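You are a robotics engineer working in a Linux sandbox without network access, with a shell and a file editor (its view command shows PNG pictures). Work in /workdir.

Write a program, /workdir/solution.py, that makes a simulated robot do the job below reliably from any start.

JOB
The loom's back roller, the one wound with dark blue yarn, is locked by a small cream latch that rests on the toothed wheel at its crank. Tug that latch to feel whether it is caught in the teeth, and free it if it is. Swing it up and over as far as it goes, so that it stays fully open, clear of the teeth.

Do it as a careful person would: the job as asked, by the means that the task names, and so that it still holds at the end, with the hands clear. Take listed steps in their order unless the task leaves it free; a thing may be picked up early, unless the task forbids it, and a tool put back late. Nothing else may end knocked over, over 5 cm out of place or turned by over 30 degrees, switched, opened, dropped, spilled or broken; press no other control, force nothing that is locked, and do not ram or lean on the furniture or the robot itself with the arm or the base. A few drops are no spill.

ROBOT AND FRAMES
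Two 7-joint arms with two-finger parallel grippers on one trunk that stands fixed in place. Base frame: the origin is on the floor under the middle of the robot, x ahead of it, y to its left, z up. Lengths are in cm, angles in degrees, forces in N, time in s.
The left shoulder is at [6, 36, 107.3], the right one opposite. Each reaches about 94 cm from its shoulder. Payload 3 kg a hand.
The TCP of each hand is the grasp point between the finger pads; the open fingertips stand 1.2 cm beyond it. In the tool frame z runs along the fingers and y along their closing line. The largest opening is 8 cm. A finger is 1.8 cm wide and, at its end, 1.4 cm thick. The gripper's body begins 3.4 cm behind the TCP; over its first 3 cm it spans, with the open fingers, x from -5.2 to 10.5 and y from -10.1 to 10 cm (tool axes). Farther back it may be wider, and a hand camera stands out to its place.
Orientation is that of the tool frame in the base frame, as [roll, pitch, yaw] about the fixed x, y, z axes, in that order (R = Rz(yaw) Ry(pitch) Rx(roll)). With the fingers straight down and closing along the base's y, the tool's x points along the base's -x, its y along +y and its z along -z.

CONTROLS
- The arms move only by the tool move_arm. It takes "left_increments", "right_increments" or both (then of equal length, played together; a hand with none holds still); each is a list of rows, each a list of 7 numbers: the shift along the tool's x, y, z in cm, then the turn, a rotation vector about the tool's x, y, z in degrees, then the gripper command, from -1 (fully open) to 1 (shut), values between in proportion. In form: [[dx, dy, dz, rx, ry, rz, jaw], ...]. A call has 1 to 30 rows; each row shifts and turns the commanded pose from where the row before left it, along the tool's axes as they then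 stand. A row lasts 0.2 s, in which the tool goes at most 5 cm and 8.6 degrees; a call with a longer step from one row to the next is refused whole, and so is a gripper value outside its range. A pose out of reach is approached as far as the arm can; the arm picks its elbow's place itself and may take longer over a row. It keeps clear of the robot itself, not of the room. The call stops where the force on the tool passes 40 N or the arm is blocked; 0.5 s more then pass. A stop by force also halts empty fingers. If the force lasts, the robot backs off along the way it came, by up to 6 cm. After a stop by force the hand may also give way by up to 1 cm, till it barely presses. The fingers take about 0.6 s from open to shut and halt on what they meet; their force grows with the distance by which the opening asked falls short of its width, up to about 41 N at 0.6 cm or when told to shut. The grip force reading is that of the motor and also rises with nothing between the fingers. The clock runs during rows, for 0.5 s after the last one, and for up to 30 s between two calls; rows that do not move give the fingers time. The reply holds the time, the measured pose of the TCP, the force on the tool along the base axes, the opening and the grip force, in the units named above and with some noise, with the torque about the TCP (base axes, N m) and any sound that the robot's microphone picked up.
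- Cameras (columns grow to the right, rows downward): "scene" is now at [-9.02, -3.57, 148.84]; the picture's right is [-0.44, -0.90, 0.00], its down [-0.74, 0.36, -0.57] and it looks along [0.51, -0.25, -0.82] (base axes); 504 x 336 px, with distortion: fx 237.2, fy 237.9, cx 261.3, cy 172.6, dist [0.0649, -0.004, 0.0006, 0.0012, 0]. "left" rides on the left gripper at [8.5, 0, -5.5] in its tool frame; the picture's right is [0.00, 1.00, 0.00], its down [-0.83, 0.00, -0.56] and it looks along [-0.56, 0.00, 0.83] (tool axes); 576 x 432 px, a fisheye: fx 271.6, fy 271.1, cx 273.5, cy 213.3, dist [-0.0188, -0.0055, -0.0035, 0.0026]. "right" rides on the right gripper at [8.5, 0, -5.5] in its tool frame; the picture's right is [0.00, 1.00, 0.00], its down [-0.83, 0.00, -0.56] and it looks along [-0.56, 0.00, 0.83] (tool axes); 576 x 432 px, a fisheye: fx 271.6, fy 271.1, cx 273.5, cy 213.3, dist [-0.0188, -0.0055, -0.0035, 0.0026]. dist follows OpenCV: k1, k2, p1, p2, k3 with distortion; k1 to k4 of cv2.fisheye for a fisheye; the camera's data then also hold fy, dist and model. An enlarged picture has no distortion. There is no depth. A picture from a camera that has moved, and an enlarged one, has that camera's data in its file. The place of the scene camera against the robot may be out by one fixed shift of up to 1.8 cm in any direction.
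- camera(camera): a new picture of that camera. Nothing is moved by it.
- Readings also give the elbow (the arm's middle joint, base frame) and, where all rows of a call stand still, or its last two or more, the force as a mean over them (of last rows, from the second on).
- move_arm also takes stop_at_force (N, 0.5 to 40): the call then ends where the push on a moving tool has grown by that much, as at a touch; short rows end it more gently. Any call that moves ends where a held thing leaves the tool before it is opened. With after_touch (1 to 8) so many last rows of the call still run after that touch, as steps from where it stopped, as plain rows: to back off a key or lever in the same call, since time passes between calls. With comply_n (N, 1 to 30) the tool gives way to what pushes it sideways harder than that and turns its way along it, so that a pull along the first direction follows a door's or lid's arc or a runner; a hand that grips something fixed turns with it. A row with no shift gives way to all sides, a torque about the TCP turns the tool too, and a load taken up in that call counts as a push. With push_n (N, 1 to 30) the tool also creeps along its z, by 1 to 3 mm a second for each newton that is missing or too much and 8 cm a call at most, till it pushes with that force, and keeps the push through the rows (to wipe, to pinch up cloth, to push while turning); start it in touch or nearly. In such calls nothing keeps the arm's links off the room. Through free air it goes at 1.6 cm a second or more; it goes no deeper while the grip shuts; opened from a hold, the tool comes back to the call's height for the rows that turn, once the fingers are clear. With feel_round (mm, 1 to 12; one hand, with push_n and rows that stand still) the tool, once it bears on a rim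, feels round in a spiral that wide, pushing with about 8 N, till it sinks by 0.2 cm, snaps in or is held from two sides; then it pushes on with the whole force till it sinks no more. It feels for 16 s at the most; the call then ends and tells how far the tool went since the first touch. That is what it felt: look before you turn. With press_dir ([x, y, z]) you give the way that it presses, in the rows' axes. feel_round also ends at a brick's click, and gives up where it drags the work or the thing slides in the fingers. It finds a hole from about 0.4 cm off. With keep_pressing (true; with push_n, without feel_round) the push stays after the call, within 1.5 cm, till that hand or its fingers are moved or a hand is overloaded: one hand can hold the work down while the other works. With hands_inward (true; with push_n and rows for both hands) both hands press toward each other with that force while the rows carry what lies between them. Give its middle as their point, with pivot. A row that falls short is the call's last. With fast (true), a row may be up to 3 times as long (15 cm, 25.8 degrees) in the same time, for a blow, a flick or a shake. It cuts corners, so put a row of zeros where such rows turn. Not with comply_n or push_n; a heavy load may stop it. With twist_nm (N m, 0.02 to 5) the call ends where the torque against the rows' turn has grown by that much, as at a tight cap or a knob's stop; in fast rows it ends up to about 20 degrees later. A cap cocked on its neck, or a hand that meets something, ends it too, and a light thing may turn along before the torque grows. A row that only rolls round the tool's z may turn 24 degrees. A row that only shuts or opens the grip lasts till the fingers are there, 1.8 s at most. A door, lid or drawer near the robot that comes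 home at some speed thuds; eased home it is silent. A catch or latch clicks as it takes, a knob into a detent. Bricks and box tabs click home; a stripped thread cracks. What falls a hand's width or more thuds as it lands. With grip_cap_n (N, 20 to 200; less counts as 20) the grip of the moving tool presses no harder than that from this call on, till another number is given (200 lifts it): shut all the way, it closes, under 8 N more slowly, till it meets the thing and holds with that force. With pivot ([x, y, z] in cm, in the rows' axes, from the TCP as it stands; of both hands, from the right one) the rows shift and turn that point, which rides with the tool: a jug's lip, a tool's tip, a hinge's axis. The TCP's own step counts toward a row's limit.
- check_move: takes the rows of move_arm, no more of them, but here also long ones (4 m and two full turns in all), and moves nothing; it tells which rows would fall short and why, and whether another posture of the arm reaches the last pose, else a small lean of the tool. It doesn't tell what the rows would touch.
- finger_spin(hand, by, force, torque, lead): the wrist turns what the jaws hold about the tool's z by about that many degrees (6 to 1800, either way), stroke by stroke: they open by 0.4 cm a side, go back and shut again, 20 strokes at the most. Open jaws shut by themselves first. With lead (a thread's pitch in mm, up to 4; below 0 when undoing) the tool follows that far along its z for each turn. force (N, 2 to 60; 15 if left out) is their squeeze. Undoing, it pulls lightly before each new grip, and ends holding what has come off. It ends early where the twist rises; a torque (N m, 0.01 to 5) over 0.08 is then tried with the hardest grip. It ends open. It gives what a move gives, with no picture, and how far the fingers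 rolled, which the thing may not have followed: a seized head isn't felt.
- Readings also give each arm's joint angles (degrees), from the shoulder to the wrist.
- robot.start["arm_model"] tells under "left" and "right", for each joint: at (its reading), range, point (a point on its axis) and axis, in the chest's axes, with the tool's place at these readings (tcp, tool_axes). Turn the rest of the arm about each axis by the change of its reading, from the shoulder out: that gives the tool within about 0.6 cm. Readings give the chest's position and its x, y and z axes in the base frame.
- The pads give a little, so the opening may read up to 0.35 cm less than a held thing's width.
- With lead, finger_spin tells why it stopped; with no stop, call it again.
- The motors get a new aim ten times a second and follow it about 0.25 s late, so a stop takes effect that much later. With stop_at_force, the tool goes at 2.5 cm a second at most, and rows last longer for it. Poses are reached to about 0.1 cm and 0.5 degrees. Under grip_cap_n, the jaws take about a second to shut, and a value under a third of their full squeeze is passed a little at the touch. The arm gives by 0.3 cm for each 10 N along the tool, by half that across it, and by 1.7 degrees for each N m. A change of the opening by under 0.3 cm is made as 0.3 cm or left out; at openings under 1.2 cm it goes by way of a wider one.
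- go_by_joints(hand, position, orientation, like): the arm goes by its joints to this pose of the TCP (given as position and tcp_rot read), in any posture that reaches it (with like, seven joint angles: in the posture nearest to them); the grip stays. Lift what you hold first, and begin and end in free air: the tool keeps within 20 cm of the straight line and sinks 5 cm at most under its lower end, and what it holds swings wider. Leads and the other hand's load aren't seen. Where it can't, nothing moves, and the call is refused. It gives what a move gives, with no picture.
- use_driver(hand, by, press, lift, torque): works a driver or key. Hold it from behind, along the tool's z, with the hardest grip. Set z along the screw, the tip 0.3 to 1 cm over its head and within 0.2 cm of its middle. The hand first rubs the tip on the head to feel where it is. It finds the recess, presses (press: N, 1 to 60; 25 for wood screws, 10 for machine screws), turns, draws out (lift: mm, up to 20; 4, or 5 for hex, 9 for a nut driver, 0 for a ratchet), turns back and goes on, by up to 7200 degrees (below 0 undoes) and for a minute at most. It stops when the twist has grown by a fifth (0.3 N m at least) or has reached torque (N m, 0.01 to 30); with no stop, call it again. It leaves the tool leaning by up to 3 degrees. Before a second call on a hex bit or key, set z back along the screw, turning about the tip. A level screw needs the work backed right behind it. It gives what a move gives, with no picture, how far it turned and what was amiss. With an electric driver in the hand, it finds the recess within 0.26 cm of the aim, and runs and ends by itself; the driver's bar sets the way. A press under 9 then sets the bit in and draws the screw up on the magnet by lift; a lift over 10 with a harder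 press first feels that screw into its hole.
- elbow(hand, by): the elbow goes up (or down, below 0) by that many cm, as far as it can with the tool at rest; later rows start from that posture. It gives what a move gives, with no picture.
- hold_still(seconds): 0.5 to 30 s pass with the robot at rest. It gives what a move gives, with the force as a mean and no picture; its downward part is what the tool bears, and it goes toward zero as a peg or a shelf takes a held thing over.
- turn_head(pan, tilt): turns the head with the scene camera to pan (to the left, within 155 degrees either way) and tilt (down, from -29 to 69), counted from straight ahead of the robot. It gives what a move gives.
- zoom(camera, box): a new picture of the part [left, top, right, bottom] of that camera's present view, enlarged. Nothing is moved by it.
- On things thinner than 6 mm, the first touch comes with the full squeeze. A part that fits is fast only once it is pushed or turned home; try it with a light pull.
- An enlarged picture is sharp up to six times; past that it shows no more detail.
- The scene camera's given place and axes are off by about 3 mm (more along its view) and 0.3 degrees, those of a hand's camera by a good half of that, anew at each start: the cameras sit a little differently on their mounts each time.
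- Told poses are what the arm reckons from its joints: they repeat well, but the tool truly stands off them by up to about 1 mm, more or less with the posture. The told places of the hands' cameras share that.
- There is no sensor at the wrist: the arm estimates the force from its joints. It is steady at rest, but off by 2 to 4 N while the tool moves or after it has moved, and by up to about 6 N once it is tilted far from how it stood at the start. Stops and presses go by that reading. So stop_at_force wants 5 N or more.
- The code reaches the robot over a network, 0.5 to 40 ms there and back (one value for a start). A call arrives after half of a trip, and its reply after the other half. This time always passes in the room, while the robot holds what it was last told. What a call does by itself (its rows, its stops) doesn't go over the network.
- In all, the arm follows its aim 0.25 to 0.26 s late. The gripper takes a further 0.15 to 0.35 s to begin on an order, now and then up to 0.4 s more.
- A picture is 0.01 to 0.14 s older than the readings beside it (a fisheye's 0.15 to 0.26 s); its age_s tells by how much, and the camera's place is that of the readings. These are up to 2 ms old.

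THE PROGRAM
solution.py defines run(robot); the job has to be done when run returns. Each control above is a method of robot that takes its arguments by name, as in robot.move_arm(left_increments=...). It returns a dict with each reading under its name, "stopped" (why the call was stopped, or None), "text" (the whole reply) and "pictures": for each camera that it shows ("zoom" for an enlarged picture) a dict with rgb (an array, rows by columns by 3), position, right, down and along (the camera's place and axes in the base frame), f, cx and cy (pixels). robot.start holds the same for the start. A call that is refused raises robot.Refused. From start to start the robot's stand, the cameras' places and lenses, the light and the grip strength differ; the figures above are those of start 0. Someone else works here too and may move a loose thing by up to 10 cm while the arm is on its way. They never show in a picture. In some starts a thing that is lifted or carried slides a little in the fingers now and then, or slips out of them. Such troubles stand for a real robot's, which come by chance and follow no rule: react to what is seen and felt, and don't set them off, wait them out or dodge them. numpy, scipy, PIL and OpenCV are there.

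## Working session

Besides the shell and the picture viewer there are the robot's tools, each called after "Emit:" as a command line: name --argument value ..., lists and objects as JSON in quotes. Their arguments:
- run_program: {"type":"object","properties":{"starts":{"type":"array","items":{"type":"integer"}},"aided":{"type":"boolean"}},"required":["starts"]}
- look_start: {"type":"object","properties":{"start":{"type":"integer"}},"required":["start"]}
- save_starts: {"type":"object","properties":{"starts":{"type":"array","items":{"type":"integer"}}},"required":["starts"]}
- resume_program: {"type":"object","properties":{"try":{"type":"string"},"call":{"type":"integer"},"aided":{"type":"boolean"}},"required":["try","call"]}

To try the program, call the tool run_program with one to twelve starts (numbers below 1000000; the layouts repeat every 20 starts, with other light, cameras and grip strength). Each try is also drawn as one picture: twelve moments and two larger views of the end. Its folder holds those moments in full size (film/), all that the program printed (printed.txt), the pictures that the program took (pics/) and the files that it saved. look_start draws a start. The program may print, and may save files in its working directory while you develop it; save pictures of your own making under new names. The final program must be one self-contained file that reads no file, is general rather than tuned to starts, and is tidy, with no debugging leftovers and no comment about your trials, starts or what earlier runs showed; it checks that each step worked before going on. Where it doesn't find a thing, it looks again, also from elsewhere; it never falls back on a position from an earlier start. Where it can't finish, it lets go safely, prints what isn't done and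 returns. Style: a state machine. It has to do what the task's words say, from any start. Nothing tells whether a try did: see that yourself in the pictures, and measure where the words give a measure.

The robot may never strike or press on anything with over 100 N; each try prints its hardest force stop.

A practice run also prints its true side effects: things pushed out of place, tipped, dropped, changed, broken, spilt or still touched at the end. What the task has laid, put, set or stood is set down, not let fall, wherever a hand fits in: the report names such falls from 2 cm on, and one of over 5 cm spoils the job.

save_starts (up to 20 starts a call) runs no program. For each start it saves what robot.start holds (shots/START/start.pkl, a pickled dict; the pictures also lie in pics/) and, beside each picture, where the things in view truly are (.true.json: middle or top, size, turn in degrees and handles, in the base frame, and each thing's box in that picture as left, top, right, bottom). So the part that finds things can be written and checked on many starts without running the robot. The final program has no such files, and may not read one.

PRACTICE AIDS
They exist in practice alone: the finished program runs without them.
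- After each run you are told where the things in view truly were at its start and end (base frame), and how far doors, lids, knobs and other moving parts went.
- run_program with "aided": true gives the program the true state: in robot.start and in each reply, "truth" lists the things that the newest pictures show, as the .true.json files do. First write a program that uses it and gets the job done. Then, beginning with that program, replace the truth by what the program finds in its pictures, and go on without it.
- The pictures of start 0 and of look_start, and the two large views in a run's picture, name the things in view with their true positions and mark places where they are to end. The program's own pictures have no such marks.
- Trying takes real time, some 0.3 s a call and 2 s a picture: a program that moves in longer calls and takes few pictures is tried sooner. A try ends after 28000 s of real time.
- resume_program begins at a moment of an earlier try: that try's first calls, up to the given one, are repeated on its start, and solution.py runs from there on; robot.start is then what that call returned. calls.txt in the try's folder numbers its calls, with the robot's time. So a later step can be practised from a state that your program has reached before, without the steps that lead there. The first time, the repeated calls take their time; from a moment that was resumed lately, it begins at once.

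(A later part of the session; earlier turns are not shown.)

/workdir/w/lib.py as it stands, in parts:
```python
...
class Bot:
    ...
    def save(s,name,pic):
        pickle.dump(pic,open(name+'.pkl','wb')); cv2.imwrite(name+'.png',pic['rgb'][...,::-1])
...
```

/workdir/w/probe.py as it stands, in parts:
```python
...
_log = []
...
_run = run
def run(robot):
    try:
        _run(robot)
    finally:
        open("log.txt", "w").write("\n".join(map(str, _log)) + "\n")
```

Emit:
run_program --starts '[43,47,56,62,65,69,70,71]'

```text
start 43: the program ran to its end; ended at 68 s after 42 calls; force stops 0; side effects: none; picture: runs/010_start43/film.png
truly, at the start (base frame, cm): warp beam pawl middle [70.4, -6.2, 80.2], turned to -0.0 degrees (shut 0.0, open 100.0); cone of yarn middle [72.5, 41.4, 80.5], turned -65.0 degrees; cone of yarn middle [61.9, 50.6, 80.5], turned -65.0 degrees; reel of cord middle [54.8, 61.9, 77.0], turned 135.0 degrees
truly, at the end (base frame, cm): warp beam pawl middle [73.1, -3.4, 79.7], turned to 100.0 degrees (shut 0.0, open 100.0); cone of yarn middle [61.9, 50.6, 80.5], turned -65.0 degrees; cone of yarn middle [72.5, 41.4, 80.5], turned -65.0 degrees; reel of cord middle [54.8, 61.9, 77.0], turned 135.0 degrees
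truly, parts that move: warp beam pawl turns from 0 (shut) to 100 (open) degrees: -0 at the start, -0 to 100 on the way, 100 at the end; warp beam crank turns from 0 (shut) to 360 (open) degrees: -0 at the start, -0 to -0 on the way, -0 at the end
The latch stands at -0 degrees.
Tug: the latch gave 7 of 9 degrees at 3 N, so it is not caught.
The latch stands at 100 degrees.
Done: the latch stays fully open, and the hands are clear.

start 47: the program ran to its end; ended at 68 s after 41 calls; force stops 0; side effects: none; picture: runs/010_start47/film.png
truly, at the start (base frame, cm): warp beam pawl middle [63.3, 0.9, 80.2], turned to -0.0 degrees (shut 0.0, open 100.0); cone of yarn middle [65.4, 48.4, 80.5], turned -65.0 degrees; warp beam crank middle [85.9, -25.8, 77.5], turned to -0.0 degrees (shut 0.0, open 360.0); cone of yarn middle [54.8, 57.6, 80.5], turned -65.0 degrees
truly, at the end (base frame, cm): warp beam pawl middle [66.0, 3.6, 79.7], turned to 100.0 degrees (shut 0.0, open 100.0); cone of yarn middle [54.8, 57.6, 80.5], turned -65.0 degrees; cone of yarn middle [65.4, 48.4, 80.5], turned -65.0 degrees; reel of cord middle [47.7, 68.9, 77.0], turned 135.0 degrees
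truly, parts that move: warp beam pawl turns from 0 (shut) to 100 (open) degrees: -0 at the start, -0 to 100 on the way, 100 at the end; warp beam crank turns from 0 (shut) to 360 (open) degrees: -0 at the start, -0 to -0 on the way, -0 at the end
The latch stands at -1 degrees.
Tug: the latch gave 6 of 9 degrees at 5 N, so it is not caught.
The latch stands at 99 degrees.
Done: the latch stays fully open, and the hands are clear.

start 56: the program ran to its end; ended at 107 s after 65 calls; force stops 3, the hardest at 62 N; side effects: none; picture: runs/010_start56/film.png
truly, at the start (base frame, cm): warp beam pawl middle [73.9, -2.6, 80.2], turned to -0.0 degrees (shut 0.0, open 100.0); cone of yarn middle [76.0, 44.9, 80.5], turned -65.0 degrees; cone of yarn middle [65.4, 54.1, 80.5], turned -65.0 degrees
truly, at the end (base frame, cm): warp beam pawl middle [73.9, -2.6, 80.2], turned to -0.0 degrees (shut 0.0, open 100.0); warp bundle middle [95.6, 2.1, 74.4]; warp bundle middle [97.3, 0.0, 74.0]; warp bundle middle [99.2, -1.9, 73.1]; warp bundle middle [99.2, -6.0, 71.4]; marker thread middle [93.0, 2.7, 62.5]; warp bundle middle [101.4, -8.2, 71.2]; warp bundle middle [103.5, -10.3, 71.3]; warp beam crank middle [96.5, -29.3, 77.5], turned to -0.0 degrees (shut 0.0, open 360.0); warp bundle middle [105.5, -12.5, 71.4]
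truly, parts that move: warp beam pawl turns from 0 (shut) to 100 (open) degrees: -0 at the start, -0 to -0 on the way, -0 at the end; warp beam crank turns from 0 (shut) to 360 (open) degrees: -0 at the start, -0 to -0 on the way, -0 at the end
Not done: the latch was not found.

start 62: the program ran to its end; ended at 67 s after 43 calls; force stops 0; side effects: none; picture: runs/010_start62/film.png
truly, at the start (base frame, cm): warp beam pawl middle [66.8, -2.6, 80.2], turned to -0.0 degrees (shut 0.0, open 100.0); cone of yarn middle [68.9, 44.9, 80.5], turned -65.0 degrees; cone of yarn middle [58.3, 54.1, 80.5], turned -65.0 degrees; warp bundle middle [88.6, 2.1, 74.4]
truly, at the end (base frame, cm): warp beam pawl middle [69.5, 0.1, 79.7], turned to 100.0 degrees (shut 0.0, open 100.0); cone of yarn middle [58.3, 54.1, 80.5], turned -65.0 degrees; cone of yarn middle [68.9, 44.9, 80.5], turned -65.0 degrees; reel of cord middle [51.3, 65.4, 77.0], turned 135.0 degrees
truly, parts that move: warp beam pawl turns from 0 (shut) to 100 (open) degrees: -0 at the start, -0 to 100 on the way, 100 at the end; warp beam crank turns from 0 (shut) to 360 (open) degrees: -0 at the start, -0 to -0 on the way, -0 at the end
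The latch stands at 1 degrees.
Tug: the latch gave 7 of 9 degrees at 6 N, so it is not caught.
The latch stands at 100 degrees.
Done: the latch stays fully open, and the hands are clear.

start 65: the program ran to its end; ended at 65 s after 41 calls; force stops 0; side effects: none; picture: runs/010_start65/film.png
truly, at the start (base frame, cm): warp beam pawl middle [66.8, -2.6, 80.2], turned to -0.0 degrees (shut 0.0, open 100.0); cone of yarn middle [68.9, 44.9, 80.5], turned -65.0 degrees
truly, at the end (base frame, cm): warp beam pawl middle [69.5, 0.1, 79.7], turned to 100.0 degrees (shut 0.0, open 100.0); cone of yarn middle [58.3, 54.1, 80.5], turned -65.0 degrees; cone of yarn middle [68.9, 44.9, 80.5], turned -65.0 degrees; reel of cord middle [51.3, 65.4, 77.0], turned 135.0 degrees
truly, parts that move: warp beam pawl turns from 0 (shut) to 100 (open) degrees: -0 at the start, -0 to 100 on the way, 100 at the end; warp beam crank turns from 0 (shut) to 360 (open) degrees: -0 at the start, -0 to -0 on the way, -0 at the end
The latch stands at 0 degrees.
Tug: the latch gave 6 of 9 degrees at 3 N, so it is not caught.
The latch stands at 99 degrees.
Done: the latch stays fully open, and the hands are clear.

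start 69: the program ran to its end; ended at 67 s after 42 calls; force stops 0; side effects: none; picture: runs/010_start69/film.png
truly, at the start (base frame, cm): warp beam pawl middle [70.4, -6.2, 80.2], turned to -0.0 degrees (shut 0.0, open 100.0); cone of yarn middle [72.5, 41.4, 80.5], turned -65.0 degrees; cone of yarn middle [61.9, 50.6, 80.5], turned -65.0 degrees
truly, at the end (base frame, cm): warp beam pawl middle [73.1, -3.4, 79.7], turned to 100.0 degrees (shut 0.0, open 100.0); cone of yarn middle [61.9, 50.6, 80.5], turned -65.0 degrees; cone of yarn middle [72.5, 41.4, 80.5], turned -65.0 degrees; reel of cord middle [54.8, 61.9, 77.0], turned 135.0 degrees
truly, parts that move: warp beam pawl turns from 0 (shut) to 100 (open) degrees: -0 at the start, -0 to 100 on the way, 100 at the end; warp beam crank turns from 0 (shut) to 360 (open) degrees: -0 at the start, -0 to -0 on the way, -0 at the end
The latch stands at 1 degrees.
Tug: the latch gave 6 of 9 degrees at 4 N, so it is not caught.
The latch stands at 99 degrees.
Done: the latch stays fully open, and the hands are clear.

start 70: the program ran to its end; ended at 68 s after 42 calls; force stops 0; side effects: none; picture: runs/010_start70/film.png
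truly, at the start (base frame, cm): warp beam pawl middle [63.3, 0.9, 80.2], turned to -0.0 degrees (shut 0.0, open 100.0); warp beam crank middle [85.9, -25.8, 77.5], turned to -0.0 degrees (shut 0.0, open 360.0); cone of yarn middle [65.4, 48.4, 80.5], turned -65.0 degrees; cone of yarn middle [54.8, 57.6, 80.5], turned -65.0 degrees; warp bundle middle [88.6, -2.5, 71.4]; warp bundle middle [90.8, -4.6, 71.2]; warp bundle middle [92.9, -6.7, 71.3]; warp bundle middle [86.7, 3.5, 74.0]; warp bundle middle [94.9, -9.0, 71.4]; warp bundle middle [88.6, 1.6, 73.1]; warp bundle middle [85.0, 5.7, 74.4]; rear heddle middle [101.3, -11.8, 75.3], turned 135.0 degrees
truly, at the end (base frame, cm): warp beam pawl middle [66.0, 3.6, 79.7], turned to 100.0 degrees (shut 0.0, open 100.0); cone of yarn middle [54.8, 57.6, 80.5], turned -65.0 degrees; cone of yarn middle [65.4, 48.4, 80.5], turned -65.0 degrees; reel of cord middle [47.7, 68.9, 77.0], turned 135.0 degrees
truly, parts that move: warp beam pawl turns from 0 (shut) to 100 (open) degrees: -0 at the start, -0 to 100 on the way, 100 at the end; warp beam crank turns from 0 (shut) to 360 (open) degrees: -0 at the start, -0 to -0 on the way, -0 at the end
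The latch stands at 1 degrees.
Tug: the latch gave 8 of 9 degrees at 4 N, so it is not caught.
The latch stands at 100 degrees.
Done: the latch stays fully open, and the hands are clear.

start 71: the program ran to its end; ended at 68 s after 42 calls; force stops 0; side effects: none; picture: runs/010_start71/film.png
truly, at the start (base frame, cm): warp beam pawl middle [73.9, -2.6, 80.2], turned to -0.0 degrees (shut 0.0, open 100.0); cone of yarn middle [76.0, 44.9, 80.5], turned -65.0 degrees; cone of yarn middle [65.4, 54.1, 80.5], turned -65.0 degrees; warp beam crank middle [96.5, -29.3, 77.5], turned to -0.0 degrees (shut 0.0, open 360.0)
truly, at the end (base frame, cm): warp beam pawl middle [76.6, 0.1, 79.7], turned to 100.0 degrees (shut 0.0, open 100.0); cone of yarn middle [65.4, 54.1, 80.5], turned -65.0 degrees; cone of yarn middle [76.0, 44.9, 80.5], turned -65.0 degrees; reel of cord middle [58.3, 65.4, 77.0], turned 135.0 degrees
truly, parts that move: warp beam pawl turns from 0 (shut) to 100 (open) degrees: -0 at the start, -0 to 100 on the way, 100 at the end; warp beam crank turns from 0 (shut) to 360 (open) degrees: -0 at the start, -0 to -0 on the way, -0 at the end
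The latch stands at -1 degrees.
Tug: the latch gave 6 of 9 degrees at 3 N, so it is not caught.
The latch stands at 99 degrees.
Done: the latch stays fully open, and the hands are clear.
```

```bash
cd /workdir && cat runs/010_start56/log.txt; echo; cat runs/010_start56/calls.txt | tr '\n' ';'; echo; ls runs/010_start56/pics | grep png | tr '\n' ' '; for s in 43 47 62 65 69 70 71; do echo == $s; grep -E "loom|fit" runs/010_start$s/log.txt; done
```

```text
('loom', [63.28, 51.95, 76.04, 180.28, 0.0], 0.555, 0.9)
('fit1', [62.96, 50.94, 76.31, 179.18, 5.21], 0.096, 0.8)
('loom', [66.32, 55.94, 77.17, 158.54, 0.0], 0.581, 0.9)
('fit1', [64.91, 59.2, 81.27, 156.82, 50.94], 0.146, 0.7)
('loom', [76.2, -2.09, 79.15, 134.48, 0.0], 0.616, 0.9)
('fit1', [75.13, -1.59, 78.43, 135.33, -0.34], 0.456, 0.7)
('loom', [74.54, -1.11, 81.12, 133.13, 0.0], 0.594, 0.9)
('loom', [74.91, -2.28, 80.57, 134.97, 0.0], 0.724, 1.0)
('fit1', [75.2, -1.69, 78.22, 135.25, -0.11], 0.442, 0.7)

1 0.0 s camera;2 0.1 s camera;3 0.1 s camera;4 3.9 s move_arm;5 7.8 s move_arm;6 7.9 s camera;7 7.9 s zoom;8 12.0 s move_arm;9 17.9 s move_arm;10 18.7 s move_arm;11 21.1 s move_arm;12 25.7 s move_arm;13 26.8 s turn_head;14 26.8 s camera;15 26.8 s camera;16 26.9 s camera;17 30.1 s move_arm;18 34.2 s move_arm;19 34.3 s camera;20 34.3 s zoom;21 38.7 s move_arm;22 43.9 s move_arm;23 45.7 s move_arm;24 50.2 s move_arm;25 51.6 s turn_head;26 51.6 s camera;27 51.6 s camera;28 51.6 s camera;29 54.8 s move_arm;30 59.4 s move_arm;31 59.4 s camera;32 59.5 s zoom;33 62.1 s move_arm;34 62.1 s camera;35 62.2 s zoom;36 64.9 s move_arm;37 65.9 s move_arm;38 68.8 s move_arm;39 69.5 s move_arm;40 72.1 s move_arm;41 73.8 s turn_head;42 73.8 s camera;43 73.8 s camera;44 73.8 s camera;45 77.2 s move_arm;46 78.0 s move_arm;47 78.7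 s move_arm;48 81.8 s move_arm;49 82.5 s move_arm;50 85.0 s move_arm;51 86.4 s turn_head;52 86.4 s camera;53 86.4 s camera;54 86.5 s camera;55 90.5 s move_arm;56 93.9 s move_arm;57 93.9 s camera;58 93.9 s zoom;59 96.8 s move_arm;60 96.8 s camera;61 96.8 s zoom;62 99.6 s move_arm;63 100.5 s move_arm;64 103.4 s move_arm;65 106.9 s move_arm;
000_left.png 000_right.png 000_scene.png 001_scene.png 002_left.png 003_right.png 007_left.png 008_zoom.png 017_scene.png 018_left.png 019_right.png 023_left.png 024_zoom.png 032_scene.png 033_left.png 034_right.png 038_left.png 039_zoom.png 041_left.png 042_zoom.png 051_scene.png 052_left.png 053_right.png 062_scene.png 063_left.png 064_right.png 068_left.png 069_zoom.png 071_left.png 072_zoom.png == 43
('loom', [72.63, -4.83, 78.32, 137.6, 0.0], 0.574, 0.9)
('fit1', [71.75, -5.43, 78.57, 134.93, -0.59], 0.417, 0.7)
('fit2', [71.74, -5.41, 78.61, 134.96, -0.02], 0.373, 1.4)
('fit2', [71.77, -5.36, 78.66, 134.92, 99.61], 0.414, 1.3)
== 47
('loom', [64.74, 1.38, 79.68, 135.52, 0.0], 0.846, 0.9)
('fit1', [64.5, 1.76, 78.13, 135.27, -0.49], 0.497, 0.7)
('fit2', [64.67, 1.61, 77.99, 134.98, -0.65], 0.4, 1.4)
('fit2', [64.72, 1.62, 78.03, 134.81, 98.61], 0.4, 1.5)
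== 62
('loom', [68.29, -2.8, 79.35, 135.01, 0.0], 0.788, 0.9)
('fit1', [68.08, -1.73, 78.46, 134.89, -0.61], 0.567, 0.8)
('fit2', [68.19, -1.99, 78.29, 134.84, 1.0], 0.425, 1.3)
('fit2', [68.27, -1.93, 78.32, 134.58, 99.79], 0.441, 1.2)
== 65
('loom', [69.19, -1.46, 78.22, 135.74, 0.0], 0.789, 0.9)
('fit1', [68.08, -1.71, 78.06, 135.11, -0.25], 0.469, 0.8)
('fit2', [68.2, -1.89, 77.94, 135.18, 0.27], 0.404, 1.3)
('fit2', [68.24, -1.85, 77.96, 134.99, 99.31], 0.4, 1.4)
== 69
('loom', [72.53, -5.95, 78.95, 134.14, 0.0], 0.622, 0.9)
('fit1', [71.57, -5.19, 78.65, 135.27, -0.49], 0.532, 0.8)
('fit2', [71.72, -5.41, 78.51, 135.36, 0.8], 0.441, 1.4)
('fit2', [71.8, -5.37, 78.49, 134.98, 99.27], 0.434, 1.4)
== 70
('loom', [64.66, 1.91, 79.8, 134.93, 0.0], 0.859, 0.9)
('fit1', [64.87, 1.71, 77.79, 134.86, -1.44], 0.418, 0.7)
('fit2', [64.66, 1.83, 78.13, 135.44, 0.9], 0.353, 1.3)
('fit2', [64.73, 1.87, 78.16, 135.25, 99.7], 0.396, 1.2)
== 71
('loom', [77.75, -2.37, 77.78, 135.91, 0.0], 0.686, 0.9)
('fit1', [75.38, -1.58, 78.04, 135.41, 0.08], 0.536, 0.7)
('fit2', [75.35, -1.46, 78.13, 135.39, -0.75], 0.419, 1.4)
('fit2', [75.28, -1.49, 78.15, 135.63, 99.12], 0.409, 1.3)
```

View /workdir/runs/010_start56/film.png

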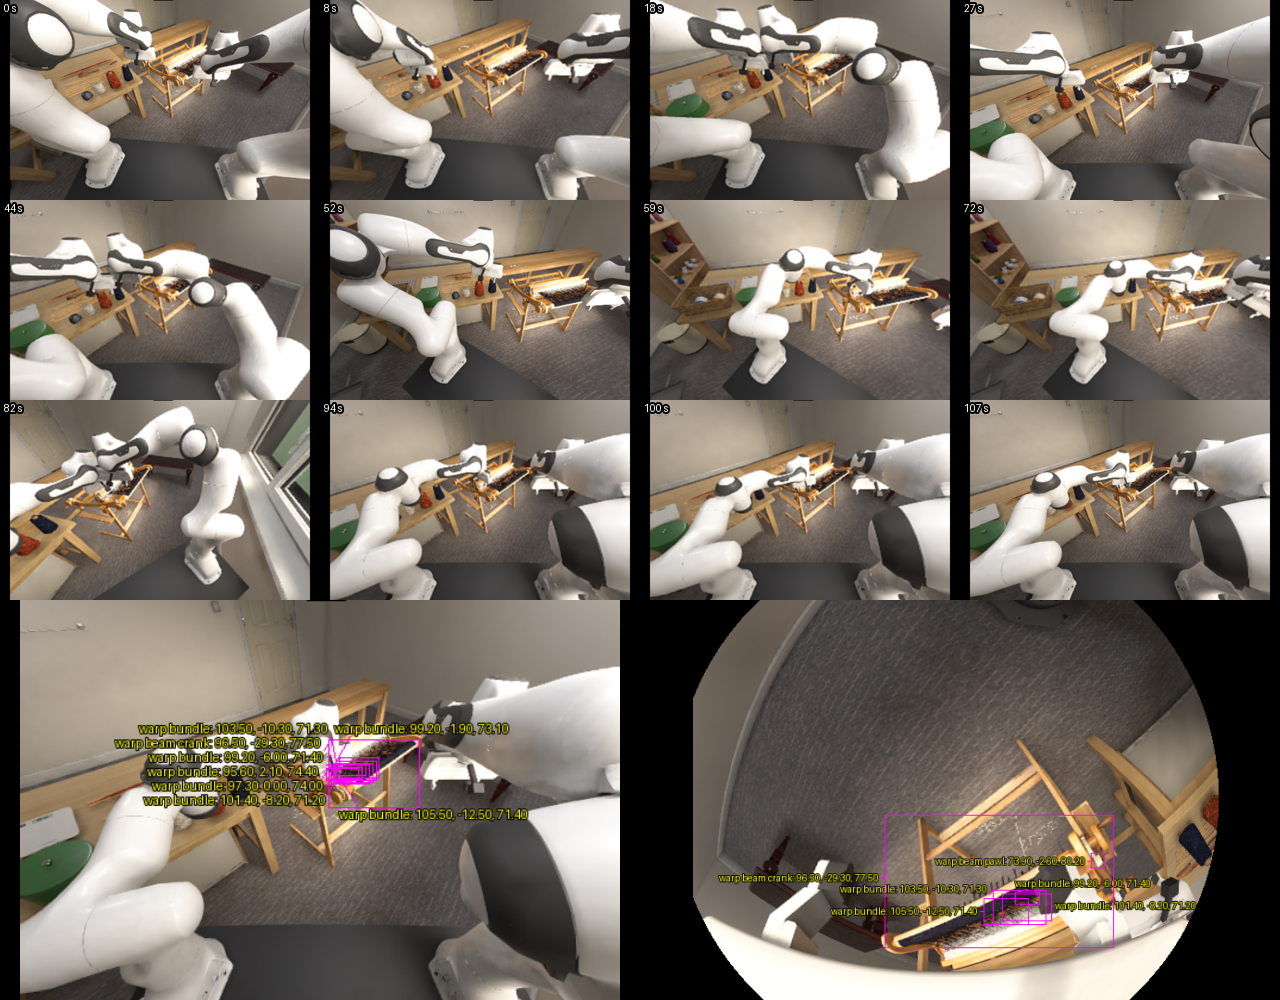

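```bash
cd /workdir && ls runs/010_start56/film; python -c "
from PIL import Image
import glob
fs=sorted(glob.glob('runs/010_start56/film/*'))
ims=[Image.open(f) for f in fs]
print([i.size for i in ims])
sel=[6,7,8,9,10,11]
W=Image.new('RGB',(1512,1008+336))
for k,i in enumerate(sel): W.paste(ims[i].resize((672,448)),((k%2)*756,(k//2)*448))
W.save('w/view_a.png')
ims=[Image.open(f'runs/010_start56/pics/{n}.png') for n in ('001_scene','002_left','003_right')]
W=Image.new('RGB',(1660,432)); x=0
for i in ims: W.paste(i,(x,0)); x+=i.size[0]
W.save('w/view_b.png')
"
```

```text
00_0s.png
01_8s.png
02_18s.png
03_27s.png
04_44s.png
05_52s.png
06_59s.png
07_72s.png
08_82s.png
09_94s.png
10_100s.png
11_107s.png
[(640, 400), (640, 400), (640, 400), (640, 400), (640, 400), (640, 400), (640, 400), (640, 400), (640, 400), (640, 400), (640, 400), (640, 400)]
```

View /workdir/w/view_a.png

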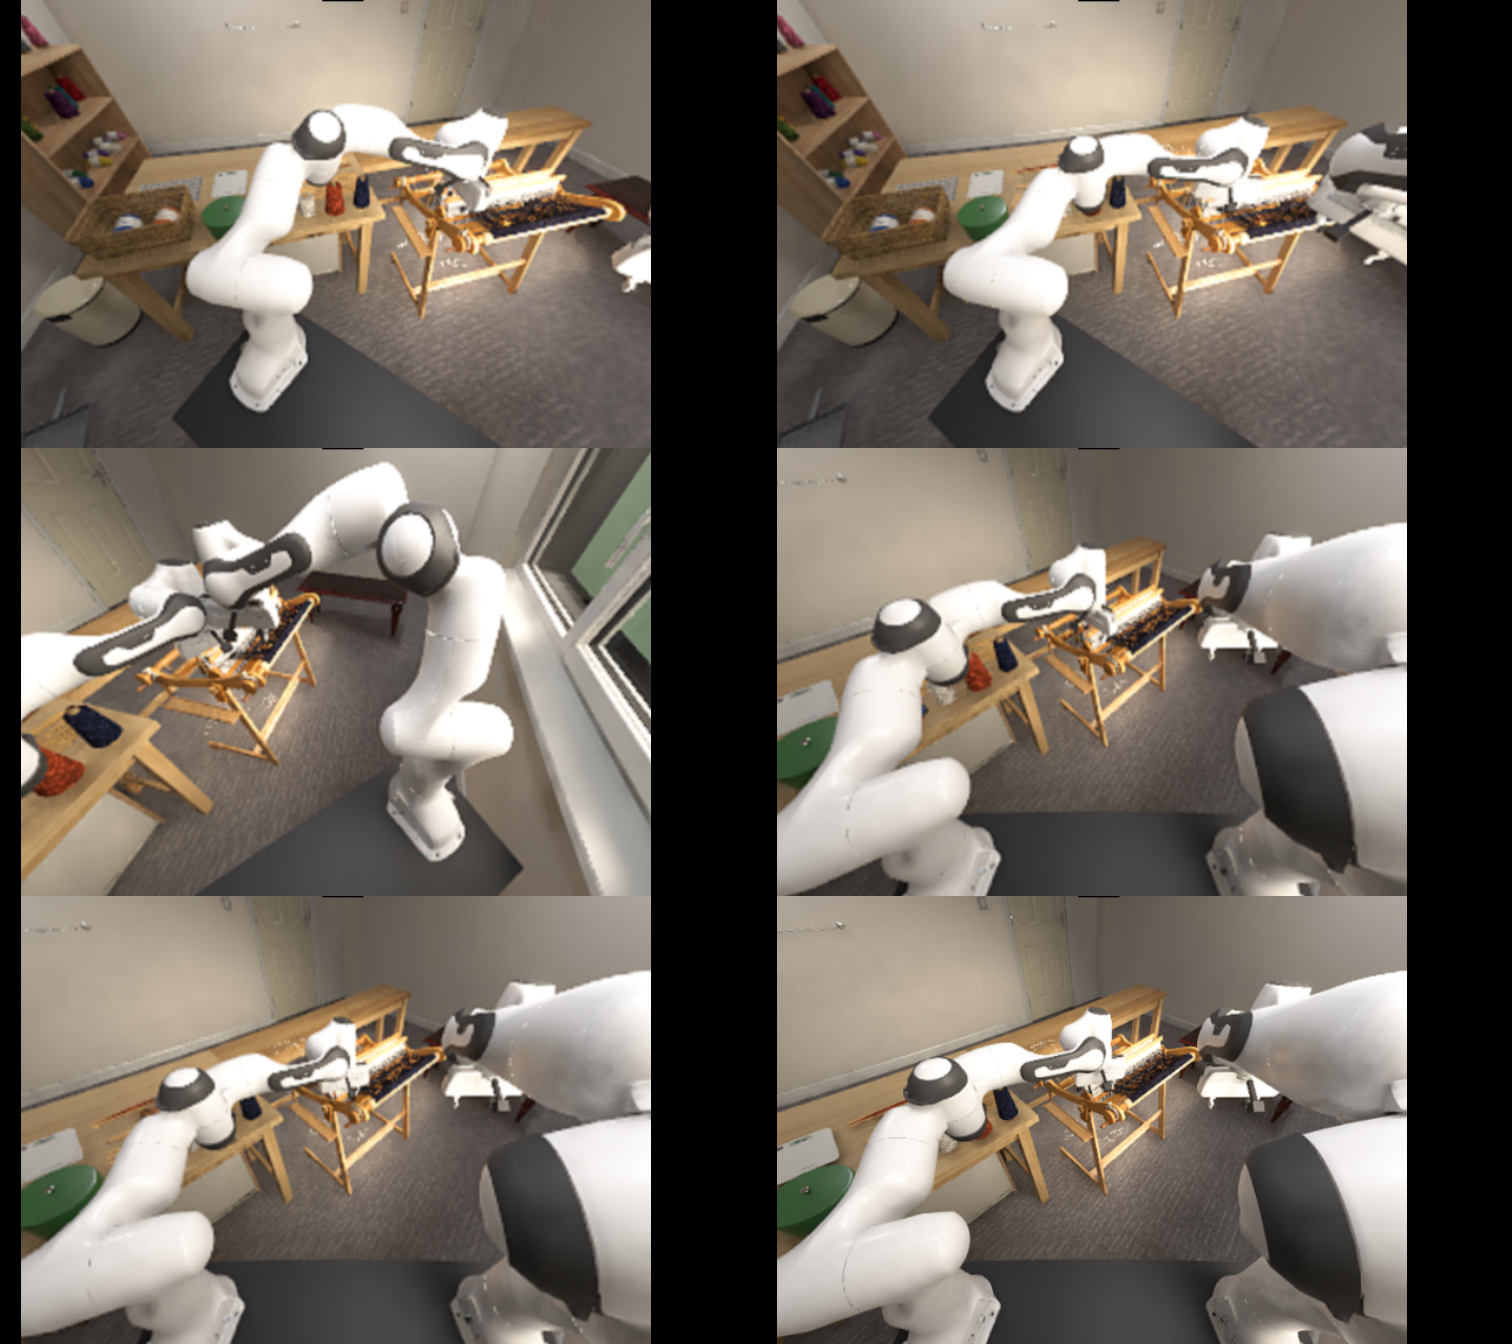

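View /workdir/w/view_b.png

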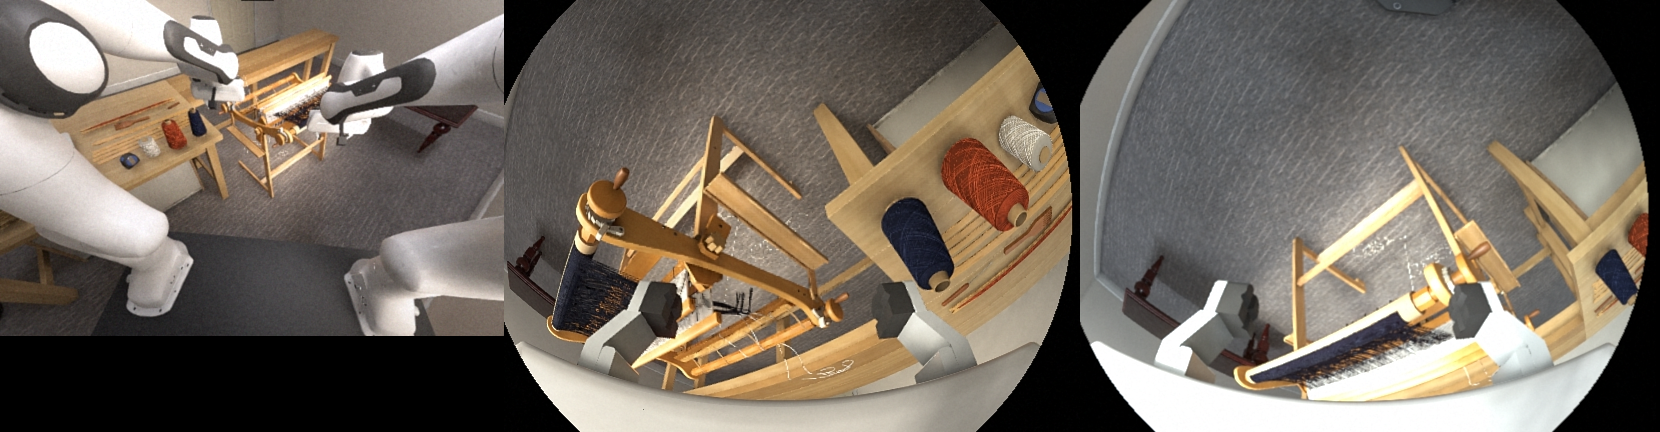

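```bash
cd /workdir && python - <<'EOF'
s=open('w/probe.py').read()
s=s.replace('''def run(robot):
    try:
        _run(robot)''','''class _Proxy:
    def __init__(self, r): self._r = r; self.start = r.start; self.Refused = r.Refused; self.n = 0
    def __getattr__(self, name):
        f = getattr(self._r, name)
        def call(**kw):
            self.n += 1
            r = f(**kw)
            if name in ("move_arm", "go_by_joints", "elbow"):
                h = kw.get("hand") or ("left" if "left_increments" in kw else "right")
                _log.append(("call", self.n, name, h, r[h + "_position"], r[h + "_tcp_rot"], "J", r[h + "_joint angles"], "E", r[h + "_elbow"], "F", r[h + "_force"], r["stopped"]))
                if r["stopped"]: _log.append(r["text"][:700])
            return r
        return call
def run(robot):
    try:
        _run(_Proxy(robot))''')
open('w/probe.py','w').write(s)
EOF
cat w/solution_v1.py w/probe.py > solution.py
```

```text
(no output)
```

Emit:
run_program --starts '[56,71]'

```text
start 56: the program ran to its end; ended at 119 s after 66 calls; force stops 3, the hardest at 52 N; side effects: none; picture: runs/011_start56/film.png
truly, at the start (base frame, cm): warp beam pawl middle [73.9, -2.6, 80.2], turned to -0.0 degrees (shut 0.0, open 100.0); cone of yarn middle [76.0, 44.9, 80.5], turned -65.0 degrees; cone of yarn middle [65.4, 54.1, 80.5], turned -65.0 degrees
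truly, at the end (base frame, cm): warp beam pawl middle [76.6, 0.1, 79.7], turned to 100.0 degrees (shut 0.0, open 100.0); cone of yarn middle [65.4, 54.1, 80.5], turned -65.0 degrees; cone of yarn middle [76.0, 44.9, 80.5], turned -65.0 degrees; reel of cord middle [58.3, 65.4, 77.0], turned 135.0 degrees
truly, parts that move: warp beam pawl turns from 0 (shut) to 100 (open) degrees: -0 at the start, -0 to 100 on the way, 100 at the end; warp beam crank turns from 0 (shut) to 360 (open) degrees: -0 at the start, -0 to -0 on the way, -0 at the end
The latch stands at 1 degrees.
Tug: the latch gave 8 of 9 degrees at 3 N, so it is not caught.
The latch stands at 100 degrees.
Done: the latch stays fully open, and the hands are clear.

start 71: the program ran to its end; ended at 67 s after 41 calls; force stops 0; side effects: none; picture: runs/011_start71/film.png
truly, at the start (base frame, cm): warp beam pawl middle [73.9, -2.6, 80.2], turned to -0.0 degrees (shut 0.0, open 100.0); cone of yarn middle [76.0, 44.9, 80.5], turned -65.0 degrees; cone of yarn middle [65.4, 54.1, 80.5], turned -65.0 degrees; warp beam crank middle [96.5, -29.3, 77.5], turned to -0.0 degrees (shut 0.0, open 360.0)
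truly, at the end (base frame, cm): warp beam pawl middle [76.6, 0.1, 79.7], turned to 100.0 degrees (shut 0.0, open 100.0); cone of yarn middle [65.4, 54.1, 80.5], turned -65.0 degrees; cone of yarn middle [76.0, 44.9, 80.5], turned -65.0 degrees; reel of cord middle [58.3, 65.4, 77.0], turned 135.0 degrees
truly, parts that move: warp beam pawl turns from 0 (shut) to 100 (open) degrees: -0 at the start, -0 to 100 on the way, 100 at the end; warp beam crank turns from 0 (shut) to 360 (open) degrees: -0 at the start, -0 to -0 on the way, -0 at the end
The latch stands at -1 degrees.
Tug: the latch gave 6 of 9 degrees at 2 N, so it is not caught.
The latch stands at 99 degrees.
Done: the latch stays fully open, and the hands are clear.
```

```bash
cd /workdir && grep -v "^('pull" runs/011_start56/log.txt | sed "s/'//g; s/call, //; s/move_arm, //" | cut -c1-330 | head -60; echo; sed "s/'//g; s/call, //; s/move_arm, //" runs/011_start71/log.txt | cut -c1-200 | grep -v "^(\(2[0-9]\|3[01]\),"
```

```text
(loom, [63.15, 51.85, 76.24, 180.28, 0.0], 0.555, 1.0)
(4, right, [45.04, -36.01, 105.97], [-180.0, 0.0, 180.0], J, [5.0, -27.0, -4.8, 147.7, -2.5, 59.3, 2.1], E, [-1.01, -37.32, 139.21], F, [0.2, -0.2, 0.5], None)
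(5, left, [54.16, 50.84, 93.25], [-180.0, 0.0, 180.0], J, [-7.3, 4.5, -9.9, 135.7, 1.2, 39.8, -18.0], E, [16.3, 38.69, 138.21], F, [1.3, -1.3, 0.1], None)
(fit1, [63.28, 50.87, 75.49, 178.95, 4.82], 0.077, 0.7)
(8, left, [45.04, 35.96, 105.99], [-180.0, 0.0, 180.0], J, [-0.7, -27.0, 0.7, 147.7, 0.4, 59.3, -0.3], E, [-1.01, 35.79, 139.2], F, [2.0, -1.1, -1.2], None)
(9, right, [51.2, 22.7, 105.95], [-180.0, 0.0, 180.0], J, [25.5, 46.4, 46.0, 63.1, -31.7, 82.2, 65.8], E, [27.7, -19.09, 124.9], F, [-0.5, -0.1, 0.6], None)
(10, right, [51.65, 24.55, 105.99], [179.7, 0.0, -180.0], J, [20.9, 70.9, 88.4, 51.5, -73.8, 100.2, 73.7], E, [31.0, -17.59, 117.39], F, [0.0, -5.2, 0.8], None)
(11, left, [45.65, 34.7, 107.84], [-177.7, -0.5, -175.7], J, [33.1, -30.8, -29.3, 144.3, -13.6, 63.9, 17.7], E, [-0.21, 44.8, 138.1], F, [2.2, 0.6, 0.2], stopped in row 4 (left hand): the force on the tool passed its limit at 51 N (the readings are from after the stop) (hand on the other arm); the commanded pose is now the measu
clock: 21.8
left_position: [45.65, 34.7, 107.84]
left_tcp_rot: [-177.7, -0.5, -175.7]
left_force: [2.2, 0.6, 0.2]
left_wrist_torque: [-0.12, 0.2, -0.11]
left_grip_width: 7.99
left_grasp_force: 0.0
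left_joint angles: [33.1, -30.8, -29.3, 144.3, -13.6, 63.9, 17.7]
left_elbow: [-0.21, 44.8, 138.1]
left hand out of reach, approached as far as the arm can: row 3 (row 3: the arm would meet the other arm; short by 1.2 cm and 0.0 degrees)
right_position: [52.08, 23.95, 106.25]
right_tcp_rot: [176.6, 0.1, -179.8]
right_force: [-1.3, -0.1, -0.1]
right_wrist_torque: [-0.04, -0.11, 0.09]
right_grip_width: 7.99
right_grasp_force: 0.0
right_joint angles: [15.7, 71.1, 90.0, 58.0, -73.0, 96.5, 75.0]
right_e
(12, right, [47.81, -24.21, 108.89], [-179.2, 0.2, 179.7], J, [-69.5, 81.9, 119.2, 130.8, -64.5, 106.6, 67.3], E, [23.49, -62.2, 115.7], F, [-1.0, 0.8, -0.3], None)
(loom, [66.18, 55.85, 77.73, 158.39, 0.0], 0.591, 0.9)
(17, right, [45.02, -35.92, 106.08], [-179.7, -0.2, 179.8], J, [-94.0, 82.1, 118.9, 140.9, -62.2, 101.6, 51.9], E, [11.12, -67.22, 115.59], F, [0.2, -0.2, 1.5], None)
(18, left, [57.59, 58.22, 94.74], [179.9, 0.2, 158.2], J, [28.9, 18.8, -53.8, 122.9, 20.8, 47.4, -59.5], E, [22.21, 34.69, 135.61], F, [1.4, 0.5, 1.1], None)
(fit1, [65.02, 59.26, 80.9, 157.9, 46.05], 0.17, 0.8)
(21, left, [44.95, 36.02, 106.02], [-179.9, -0.1, 179.9], J, [34.1, -31.9, -31.9, 147.1, -18.3, 62.1, 15.0], E, [-0.51, 45.7, 137.8], F, [1.0, 0.1, -0.2], None)
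(22, right, [53.15, 24.82, 106.5], [177.6, -0.8, 171.3], J, [23.3, 65.2, 75.3, 47.5, -60.8, 94.3, 78.1], E, [30.0, -17.0, 118.7], F, [-1.2, 0.2, 0.6], stopped in row 23 (right hand): the force on the tool passed its limit at 50 N (the readings are from after the stop) (hand on the other arm); the commanded pose is now the measur
clock: 44.7
left_position: [45.21, 37.12, 106.05]
left_tcp_rot: [-177.5, -0.4, -179.0]
left_force: [2.1, -0.7, -0.7]
left_wrist_torque: [-0.06, 0.2, -0.12]
left_grip_width: 7.99
left_grasp_force: 0.0
left_joint angles: [33.9, -31.8, -34.1, 146.5, -16.6, 62.0, 13.1]
left_elbow: [-0.4, 45.9, 137.81]
right_position: [53.15, 24.82, 106.5]
right_tcp_rot: [177.6, -0.8, 171.3]
right_force: [-1.2, 0.2, 0.6]
right_wrist_torque: [-0.12, -0.25, 0.24]
right_grip_width: 7.99
right_grasp_force: 0.1
right_joint angles: [23.3, 65.2, 75.3, 47.5, -60.8, 94.3, 78.1]
right_elbow: [30.0, -17.0, 118.7]
right hand out of reach, approached as far as the arm can: row 23 (row 23: the arm is stretched; short by 2.8 cm
(23, left, [46.63, 34.95, 107.87], [-176.6, 0.0, -172.5], J, [33.6, -29.8, -30.8, 143.4, -12.9, 62.5, 19.6], E, [0.41, 44.81, 138.21], F, [2.3, -0.5, -0.3], stopped in row 4 (right hand): the force on the tool passed its limit at 52 N (the readings are from after the stop) (hand on the other arm); the commanded pose is now the m
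clock: 45.9
left_position: [46.63, 34.95, 107.87]
left_tcp_rot: [-176.6, 0.0, -172.5]
left_force: [2.3, -0.5, -0.3]
left_wrist_torque: [-0.18, 0.35, -0.09]
left_grip_width: 7.99
left_grasp_force: 0.1
left_joint angles: [33.6, -29.8, -30.8, 143.4, -12.9, 62.5, 19.6]

(loom, [77.6, -2.53, 77.88, 136.07, 0.0], 0.687, 1.0)
(4, right, [44.99, -35.97, 105.94], [-180.0, 0.0, 180.0], J, [1.6, -27.0, -1.5, 147.8, -0.8, 59.3, 0.7], E, [-1.01, -36.41, 139.2], F, [0.6, 0.2, -0.5], None)
(5, left, [70.39, 2.97, 94.88], [179.9, 0.1, 136.1], J, [18.0, 38.7, 12.2, 81.0, -8.7, 61.1, -12.1], E, [30.19, 26.29, 126.89], F, [-0.1, -1.3, -0.8], None)
(fit1, [75.38, -1.58, 78.04, 135.38, -0.09], 0.538, 0.7)
(8, left, [68.96, 4.78, 87.05], [179.9, 0.0, 135.3], J, [17.0, 41.0, 11.4, 89.4, -9.8, 50.6, -12.8], E, [31.21, 26.6, 125.92], F, [-0.2, -0.2, -1.9], None)
(11, left, [71.56, -0.57, 89.02], [-179.9, -0.4, -134.7], J, [31.8, 48.2, -3.9, 72.5, 3.7, 59.4, 72.6], E, [31.0, 21.2, 122.2], F, [-1.2, -1.0, 1.0], None)
(fit2, [75.34, -1.49, 78.12, 135.36, -0.61], 0.418, 1.4)
(15, left, [73.38, -2.79, 85.19], [179.8, 0.1, -134.7], J, [32.2, 58.6, -3.7, 59.6, 3.5, 62.1, 73.9], E, [32.8, 19.79, 116.67], F, [-1.1, -2.8, 1.3], None)
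(16, left, [73.35, -2.77, 82.13], [179.8, 0.1, -134.7], J, [32.1, 61.4, -3.7, 59.1, 3.6, 59.8, 73.8], E, [33.11, 19.62, 115.19], F, [-0.4, 0.0, -0.2], None)
(17, left, [73.42, -2.83, 82.16], [179.9, 0.1, -134.3], J, [32.2, 61.6, -3.7, 58.8, 3.6, 59.8, 74.3], E, [33.1, 19.57, 115.11], F, [0.0, 1.1, 0.4], None)
(jaw, 1.0, [0.42, 4.14, 56.17], 1.49, [0.0, 1.1, 0.4], 26.9)
(18, left, [73.7, -2.57, 82.39], [179.9, -0.1, -134.5], J, [31.7, 61.7, -3.6, 58.2, 3.8, 60.3, 73.6], E, [33.3, 19.79, 115.0], F, [0.0, -2.8, -1.5], None)
(pull, 9.0, swung 5.5 lag 2.5 res 2.1, [-0.11, 0.02], 1.49, [0.0, -2.8, -1.5], None, 0)
(19, left, [74.23, -2.02, 82.68], [180.0, -0.1, -134.5], J, [31.2, 62.0, -3.6, 57.2, 3.8, 61.0, 73.1], E, [33.51, 20.0, 114.88], F, [-0.9, -3.0, -2.2], None)
(pull, 12.0, swung 16.9 lag 3.2 res 2.9, [-0.1, 0.01], 1.49, [-0.9, -3.0, -2.2], None, 0)
(pull, 12.0, swung 30.1 lag 2.0 res 3.1, [-0.11, 0.03], 1.49, [-2.3, -2.3, -2.0], None, 0)
(pull, 12.0, swung 42.1 lag 2.0 res 3.3, [-0.12, 0.04], 1.49, [-3.4, -1.9, -1.1], None, 0)
(pull, 12.0, swung 54.5 lag 1.6 res 2.2, [-0.13, 0.07], 1.49, [0.4, -3.5, 1.0], None, 0)
(pull, 12.0, swung 66.0 lag 2.1 res 3.5, [-0.14, 0.09], 1.49, [-0.5, -3.8, 1.9], None, 0)
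(pull, 12.0, swung 77.8 lag 2.3 res 2.7, [-0.14, 0.12], 1.49, [-0.4, -3.9, 0.9], None, 0)
(pull, 12.0, swung 89.3 lag 2.8 res 2.6, [-0.13, 0.13], 1.49, [3.2, -4.0, 2.7], None, 0)
(pull, 3.0, swung 92.2 lag 2.9 res 2.4, [-0.16, 0.13], 1.49, [2.4, -3.6, 2.3], None, 0)
(pull, 3.0, swung 94.9 lag 3.2 res 2.6, [-0.12, 0.12], 1.49, [2.2, -3.5, 2.4], None, 0)
(pull, 3.0, swung 97.4 lag 3.6 res 2.5, [-0.12, 0.13], 1.49, [2.8, -3.1, 2.6], None, 0)
(pull, 3.0, swung 100.8 lag 3.3 res 2.6, [-0.11, 0.12], 1.49, [3.3, -3.3, 2.7], None, 0)
(pull, 3.0, swung 102.8 lag 4.3 res 4.1, [-0.11, 0.11], 1.49, [1.0, -3.0, 3.7], None, 0)
(pull, 3.0, swung 102.8 lag 7.3 res 7.9, [-0.11, 0.11], 1.49, [-2.1, -2.1, 7.2], None, 0)
(32, left, [77.84, 1.63, 80.2], [-179.7, -0.1, -134.4], J, [27.2, 70.9, -3.7, 44.6, 4.1, 64.4, 69.8], E, [35.21, 21.59, 109.9], F, [-0.3, -3.0, 3.7], None)
(pull, -3.2, swung 102.8 lag 4.1 res 4.4, [-0.1, 0.12], 1.49, [-0.3, -3.0, 3.7], None, 0)
(33, left, [77.84, 1.62, 80.2], [-179.7, -0.1, -134.5], J, [27.2, 70.8, -3.7, 44.7, 4.1, 64.3, 69.8], E, [35.21, 21.59, 109.9], F, [-0.8, -0.2, -0.3], None)
(jaw, 0.2, [0.4, 4.23, 159.54], 3.2, [-0.8, -0.2, -0.3], 0.0)
(34, left, [77.76, 1.7, 85.92], [-179.7, -0.1, -134.5], J, [27.4, 64.1, -3.8, 48.5, 4.0, 67.2, 69.7], E, [34.7, 21.8, 113.71], F, [-0.6, 1.3, -1.7], None)
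(35, left, [68.94, 4.83, 87.11], [179.9, -0.3, 135.4], J, [17.0, 40.9, 11.5, 89.3, -9.9, 51.0, -12.7], E, [31.19, 26.59, 125.88], F, [-0.2, 0.3, 1.1], None)
(38, left, [71.51, -0.48, 89.1], [-179.9, -0.1, -134.4], J, [31.8, 47.9, -3.9, 73.0, 3.5, 59.1, 72.9], E, [30.89, 21.21, 122.39], F, [-2.9, -0.2, 1.3], None)
(fit2, [75.32, -1.5, 78.09, 135.62, 99.32], 0.431, 1.5)
(41, left, [44.98, 36.09, 105.97], [180.0, -0.1, 179.9], J, [16.1, -28.0, -15.3, 147.6, -8.3, 59.9, 6.6], E, [-0.91, 40.3, 138.91], F, [-1.1, -0.1, 1.4], None)
```

```bash
cd /workdir && cp w/solution_v1.py solution.py; for s in 62 47; do echo == $s; grep -E "pull|jaw" runs/010_start$s/log.txt | sed "s/'//g" | cut -c1-140; done; cat w/t2.py | head -40
```

```text
== 62
(jaw, 1.0, [0.66, 4.04, 57.01], 1.49, [-2.5, 0.4, -0.2], 28.4)
(pull, 9.0, swung 7.7 lag 2.2 res 5.9, [0.12, -0.02], 1.49, [-6.1, -1.1, -0.8], None, 0)
(pull, 12.0, swung 20.4 lag 1.5 res 4.7, [0.13, -0.01], 1.49, [-6.9, 1.3, 0.1], None, 0)
(pull, 12.0, swung 32.1 lag 1.8 res 5.2, [0.1, 0.0], 1.49, [-6.1, -0.3, 0.9], None, 0)
(pull, 12.0, swung 45.5 lag 0.5 res 4.8, [0.13, 0.04], 1.49, [-6.5, 0.3, 0.3], None, 0)
(pull, 12.0, swung 57.2 lag 0.7 res 4.8, [0.11, 0.11], 1.49, [-7.5, 1.9, 2.5], None, 0)
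(pull, 12.0, swung 68.9 lag 1.0 res 4.0, [0.13, 0.17], 1.49, [-6.6, 1.8, 2.2], None, 0)
(pull, 12.0, swung 81.2 lag 0.7 res 4.9, [0.12, 0.18], 1.49, [-6.7, 3.6, 5.1], None, 0)
(pull, 8.8, swung 89.2 lag 1.5 res 4.3, [0.13, 0.19], 1.49, [-5.3, 1.2, 3.8], None, 0)
(pull, 3.0, swung 92.4 lag 1.3 res 3.7, [0.12, 0.17], 1.49, [-4.8, 3.6, 4.4], None, 0)
(pull, 3.0, swung 95.5 lag 1.2 res 2.2, [0.12, 0.18], 1.49, [-3.5, 3.8, 3.3], None, 0)
(pull, 3.0, swung 97.7 lag 2.0 res 2.9, [0.12, 0.14], 1.49, [-2.5, 1.3, 3.5], None, 0)
(pull, 3.0, swung 101.1 lag 1.6 res 3.8, [0.12, 0.16], 1.49, [-1.8, 0.1, 4.3], None, 0)
(pull, 3.0, swung 104.3 lag 1.4 res 2.1, [0.11, 0.18], 1.49, [-5.6, 0.4, 1.7], None, 0)
(pull, 3.0, swung 105.9 lag 2.9 res 3.5, [0.14, 0.16], 1.49, [-6.9, 2.2, 3.4], None, 0)
(pull, 3.0, swung 105.9 lag 5.9 res 7.0, [0.14, 0.15], 1.49, [-8.6, 1.3, 6.5], None, 0)
(pull, 3.0, swung 105.9 lag 8.8 res 10.7, [0.13, 0.16], 1.49, [-10.6, 2.5, 10.2], None, 0)
(pull, -5.8, swung 106.0 lag 2.9 res 3.6, [0.13, 0.15], 1.49, [-7.3, 2.1, 3.4], None, 0)
(jaw, 0.2, [0.68, 4.4, 162.01], 3.2, [-1.2, -1.6, -1.4], 0.0)
== 47
(jaw, 1.0, [0.64, 4.15, 55.73], 1.49, [-2.0, 5.5, 2.0], 26.5)
(pull, 9.0, swung 5.0 lag 3.8 res 5.1, [0.13, 0.02], 1.49, [-3.8, 0.8, 0.8], None, 0)
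(pull, 12.0, swung 17.1 lag 3.6 res 6.1, [0.14, 0.0], 1.49, [-3.7, 0.2, 0.2], None, 0)
(pull, 12.0, swung 29.9 lag 2.9 res 7.3, [0.14, 0.03], 1.49, [-5.6, 0.5, 1.9], None, 0)
(pull, 12.0, swung 41.8 lag 3.0 res 7.4, [0.16, 0.01], 1.49, [-6.3, 1.6, 2.7], None, 0)
(pull, 12.0, swung 53.3 lag 3.4 res 6.4, [0.14, 0.0], 1.49, [-3.8, 0.7, 2.7], None, 0)
(pull, 12.0, swung 66.1 lag 2.6 res 7.0, [0.13, -0.02], 1.49, [-4.5, 1.4, 4.0], None, 0)
(pull, 12.0, swung 77.2 lag 3.6 res 6.8, [0.13, -0.02], 1.49, [-3.1, -0.8, 3.4], None, 0)
(pull, 12.0, swung 90.4 lag 2.4 res 3.9, [0.14, -0.05], 1.49, [-3.1, 2.4, 2.3], None, 0)
(pull, 3.0, swung 94.0 lag 1.8 res 4.6, [0.11, -0.05], 1.49, [-4.5, 2.0, 2.6], None, 0)
(pull, 3.0, swung 95.3 lag 3.4 res 5.6, [0.11, -0.07], 1.49, [-4.0, 2.0, 4.0], None, 0)
(pull, 3.0, swung 97.1 lag 4.6 res 8.2, [0.11, -0.04], 1.49, [-5.1, 2.8, 7.0], None, 0)
(pull, 3.0, swung 99.8 lag 5.0 res 8.6, [0.13, -0.04], 1.49, [-7.5, 4.1, 7.2], None, 0)
(pull, 3.0, swung 100.7 lag 7.0 res 12.9, [0.12, -0.03], 1.51, [-9.9, 4.4, 11.2], None, 0)
(pull, 3.0, swung 100.7 lag 10.0 res 15.6, [0.12, -0.03], 1.51, [-11.5, 4.9, 13.9], None, 0)
(pull, -5.0, swung 100.8 lag 5.0 res 9.3, [0.11, -0.02], 1.51, [-8.3, 5.6, 8.2], None, 0)
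(jaw, 0.2, [0.62, 4.1, 157.0], 3.21, [-0.6, 0.8, 1.3], 0.1)
import sys,pickle,json,time; sys.path.insert(0,'w')
from coarse import *
for s in range(20):
    d=pickle.load(open(f'shots/{s}/start.pkl','rb'))
    piv=np.array([x for x in json.load(open(f'shots/{s}/pics/000_left.true.json'))['things'] if 'pawl' in x['name']][0]['pivot'])
    t=time.time()
    p,sc=find_loom(list(d['pictures'].values()))
    print(s,np.round((p[:3]-piv)@turn('z',135),1),round(p[3]-135,1),round(sc,2),round(time.time()-t,1))
```

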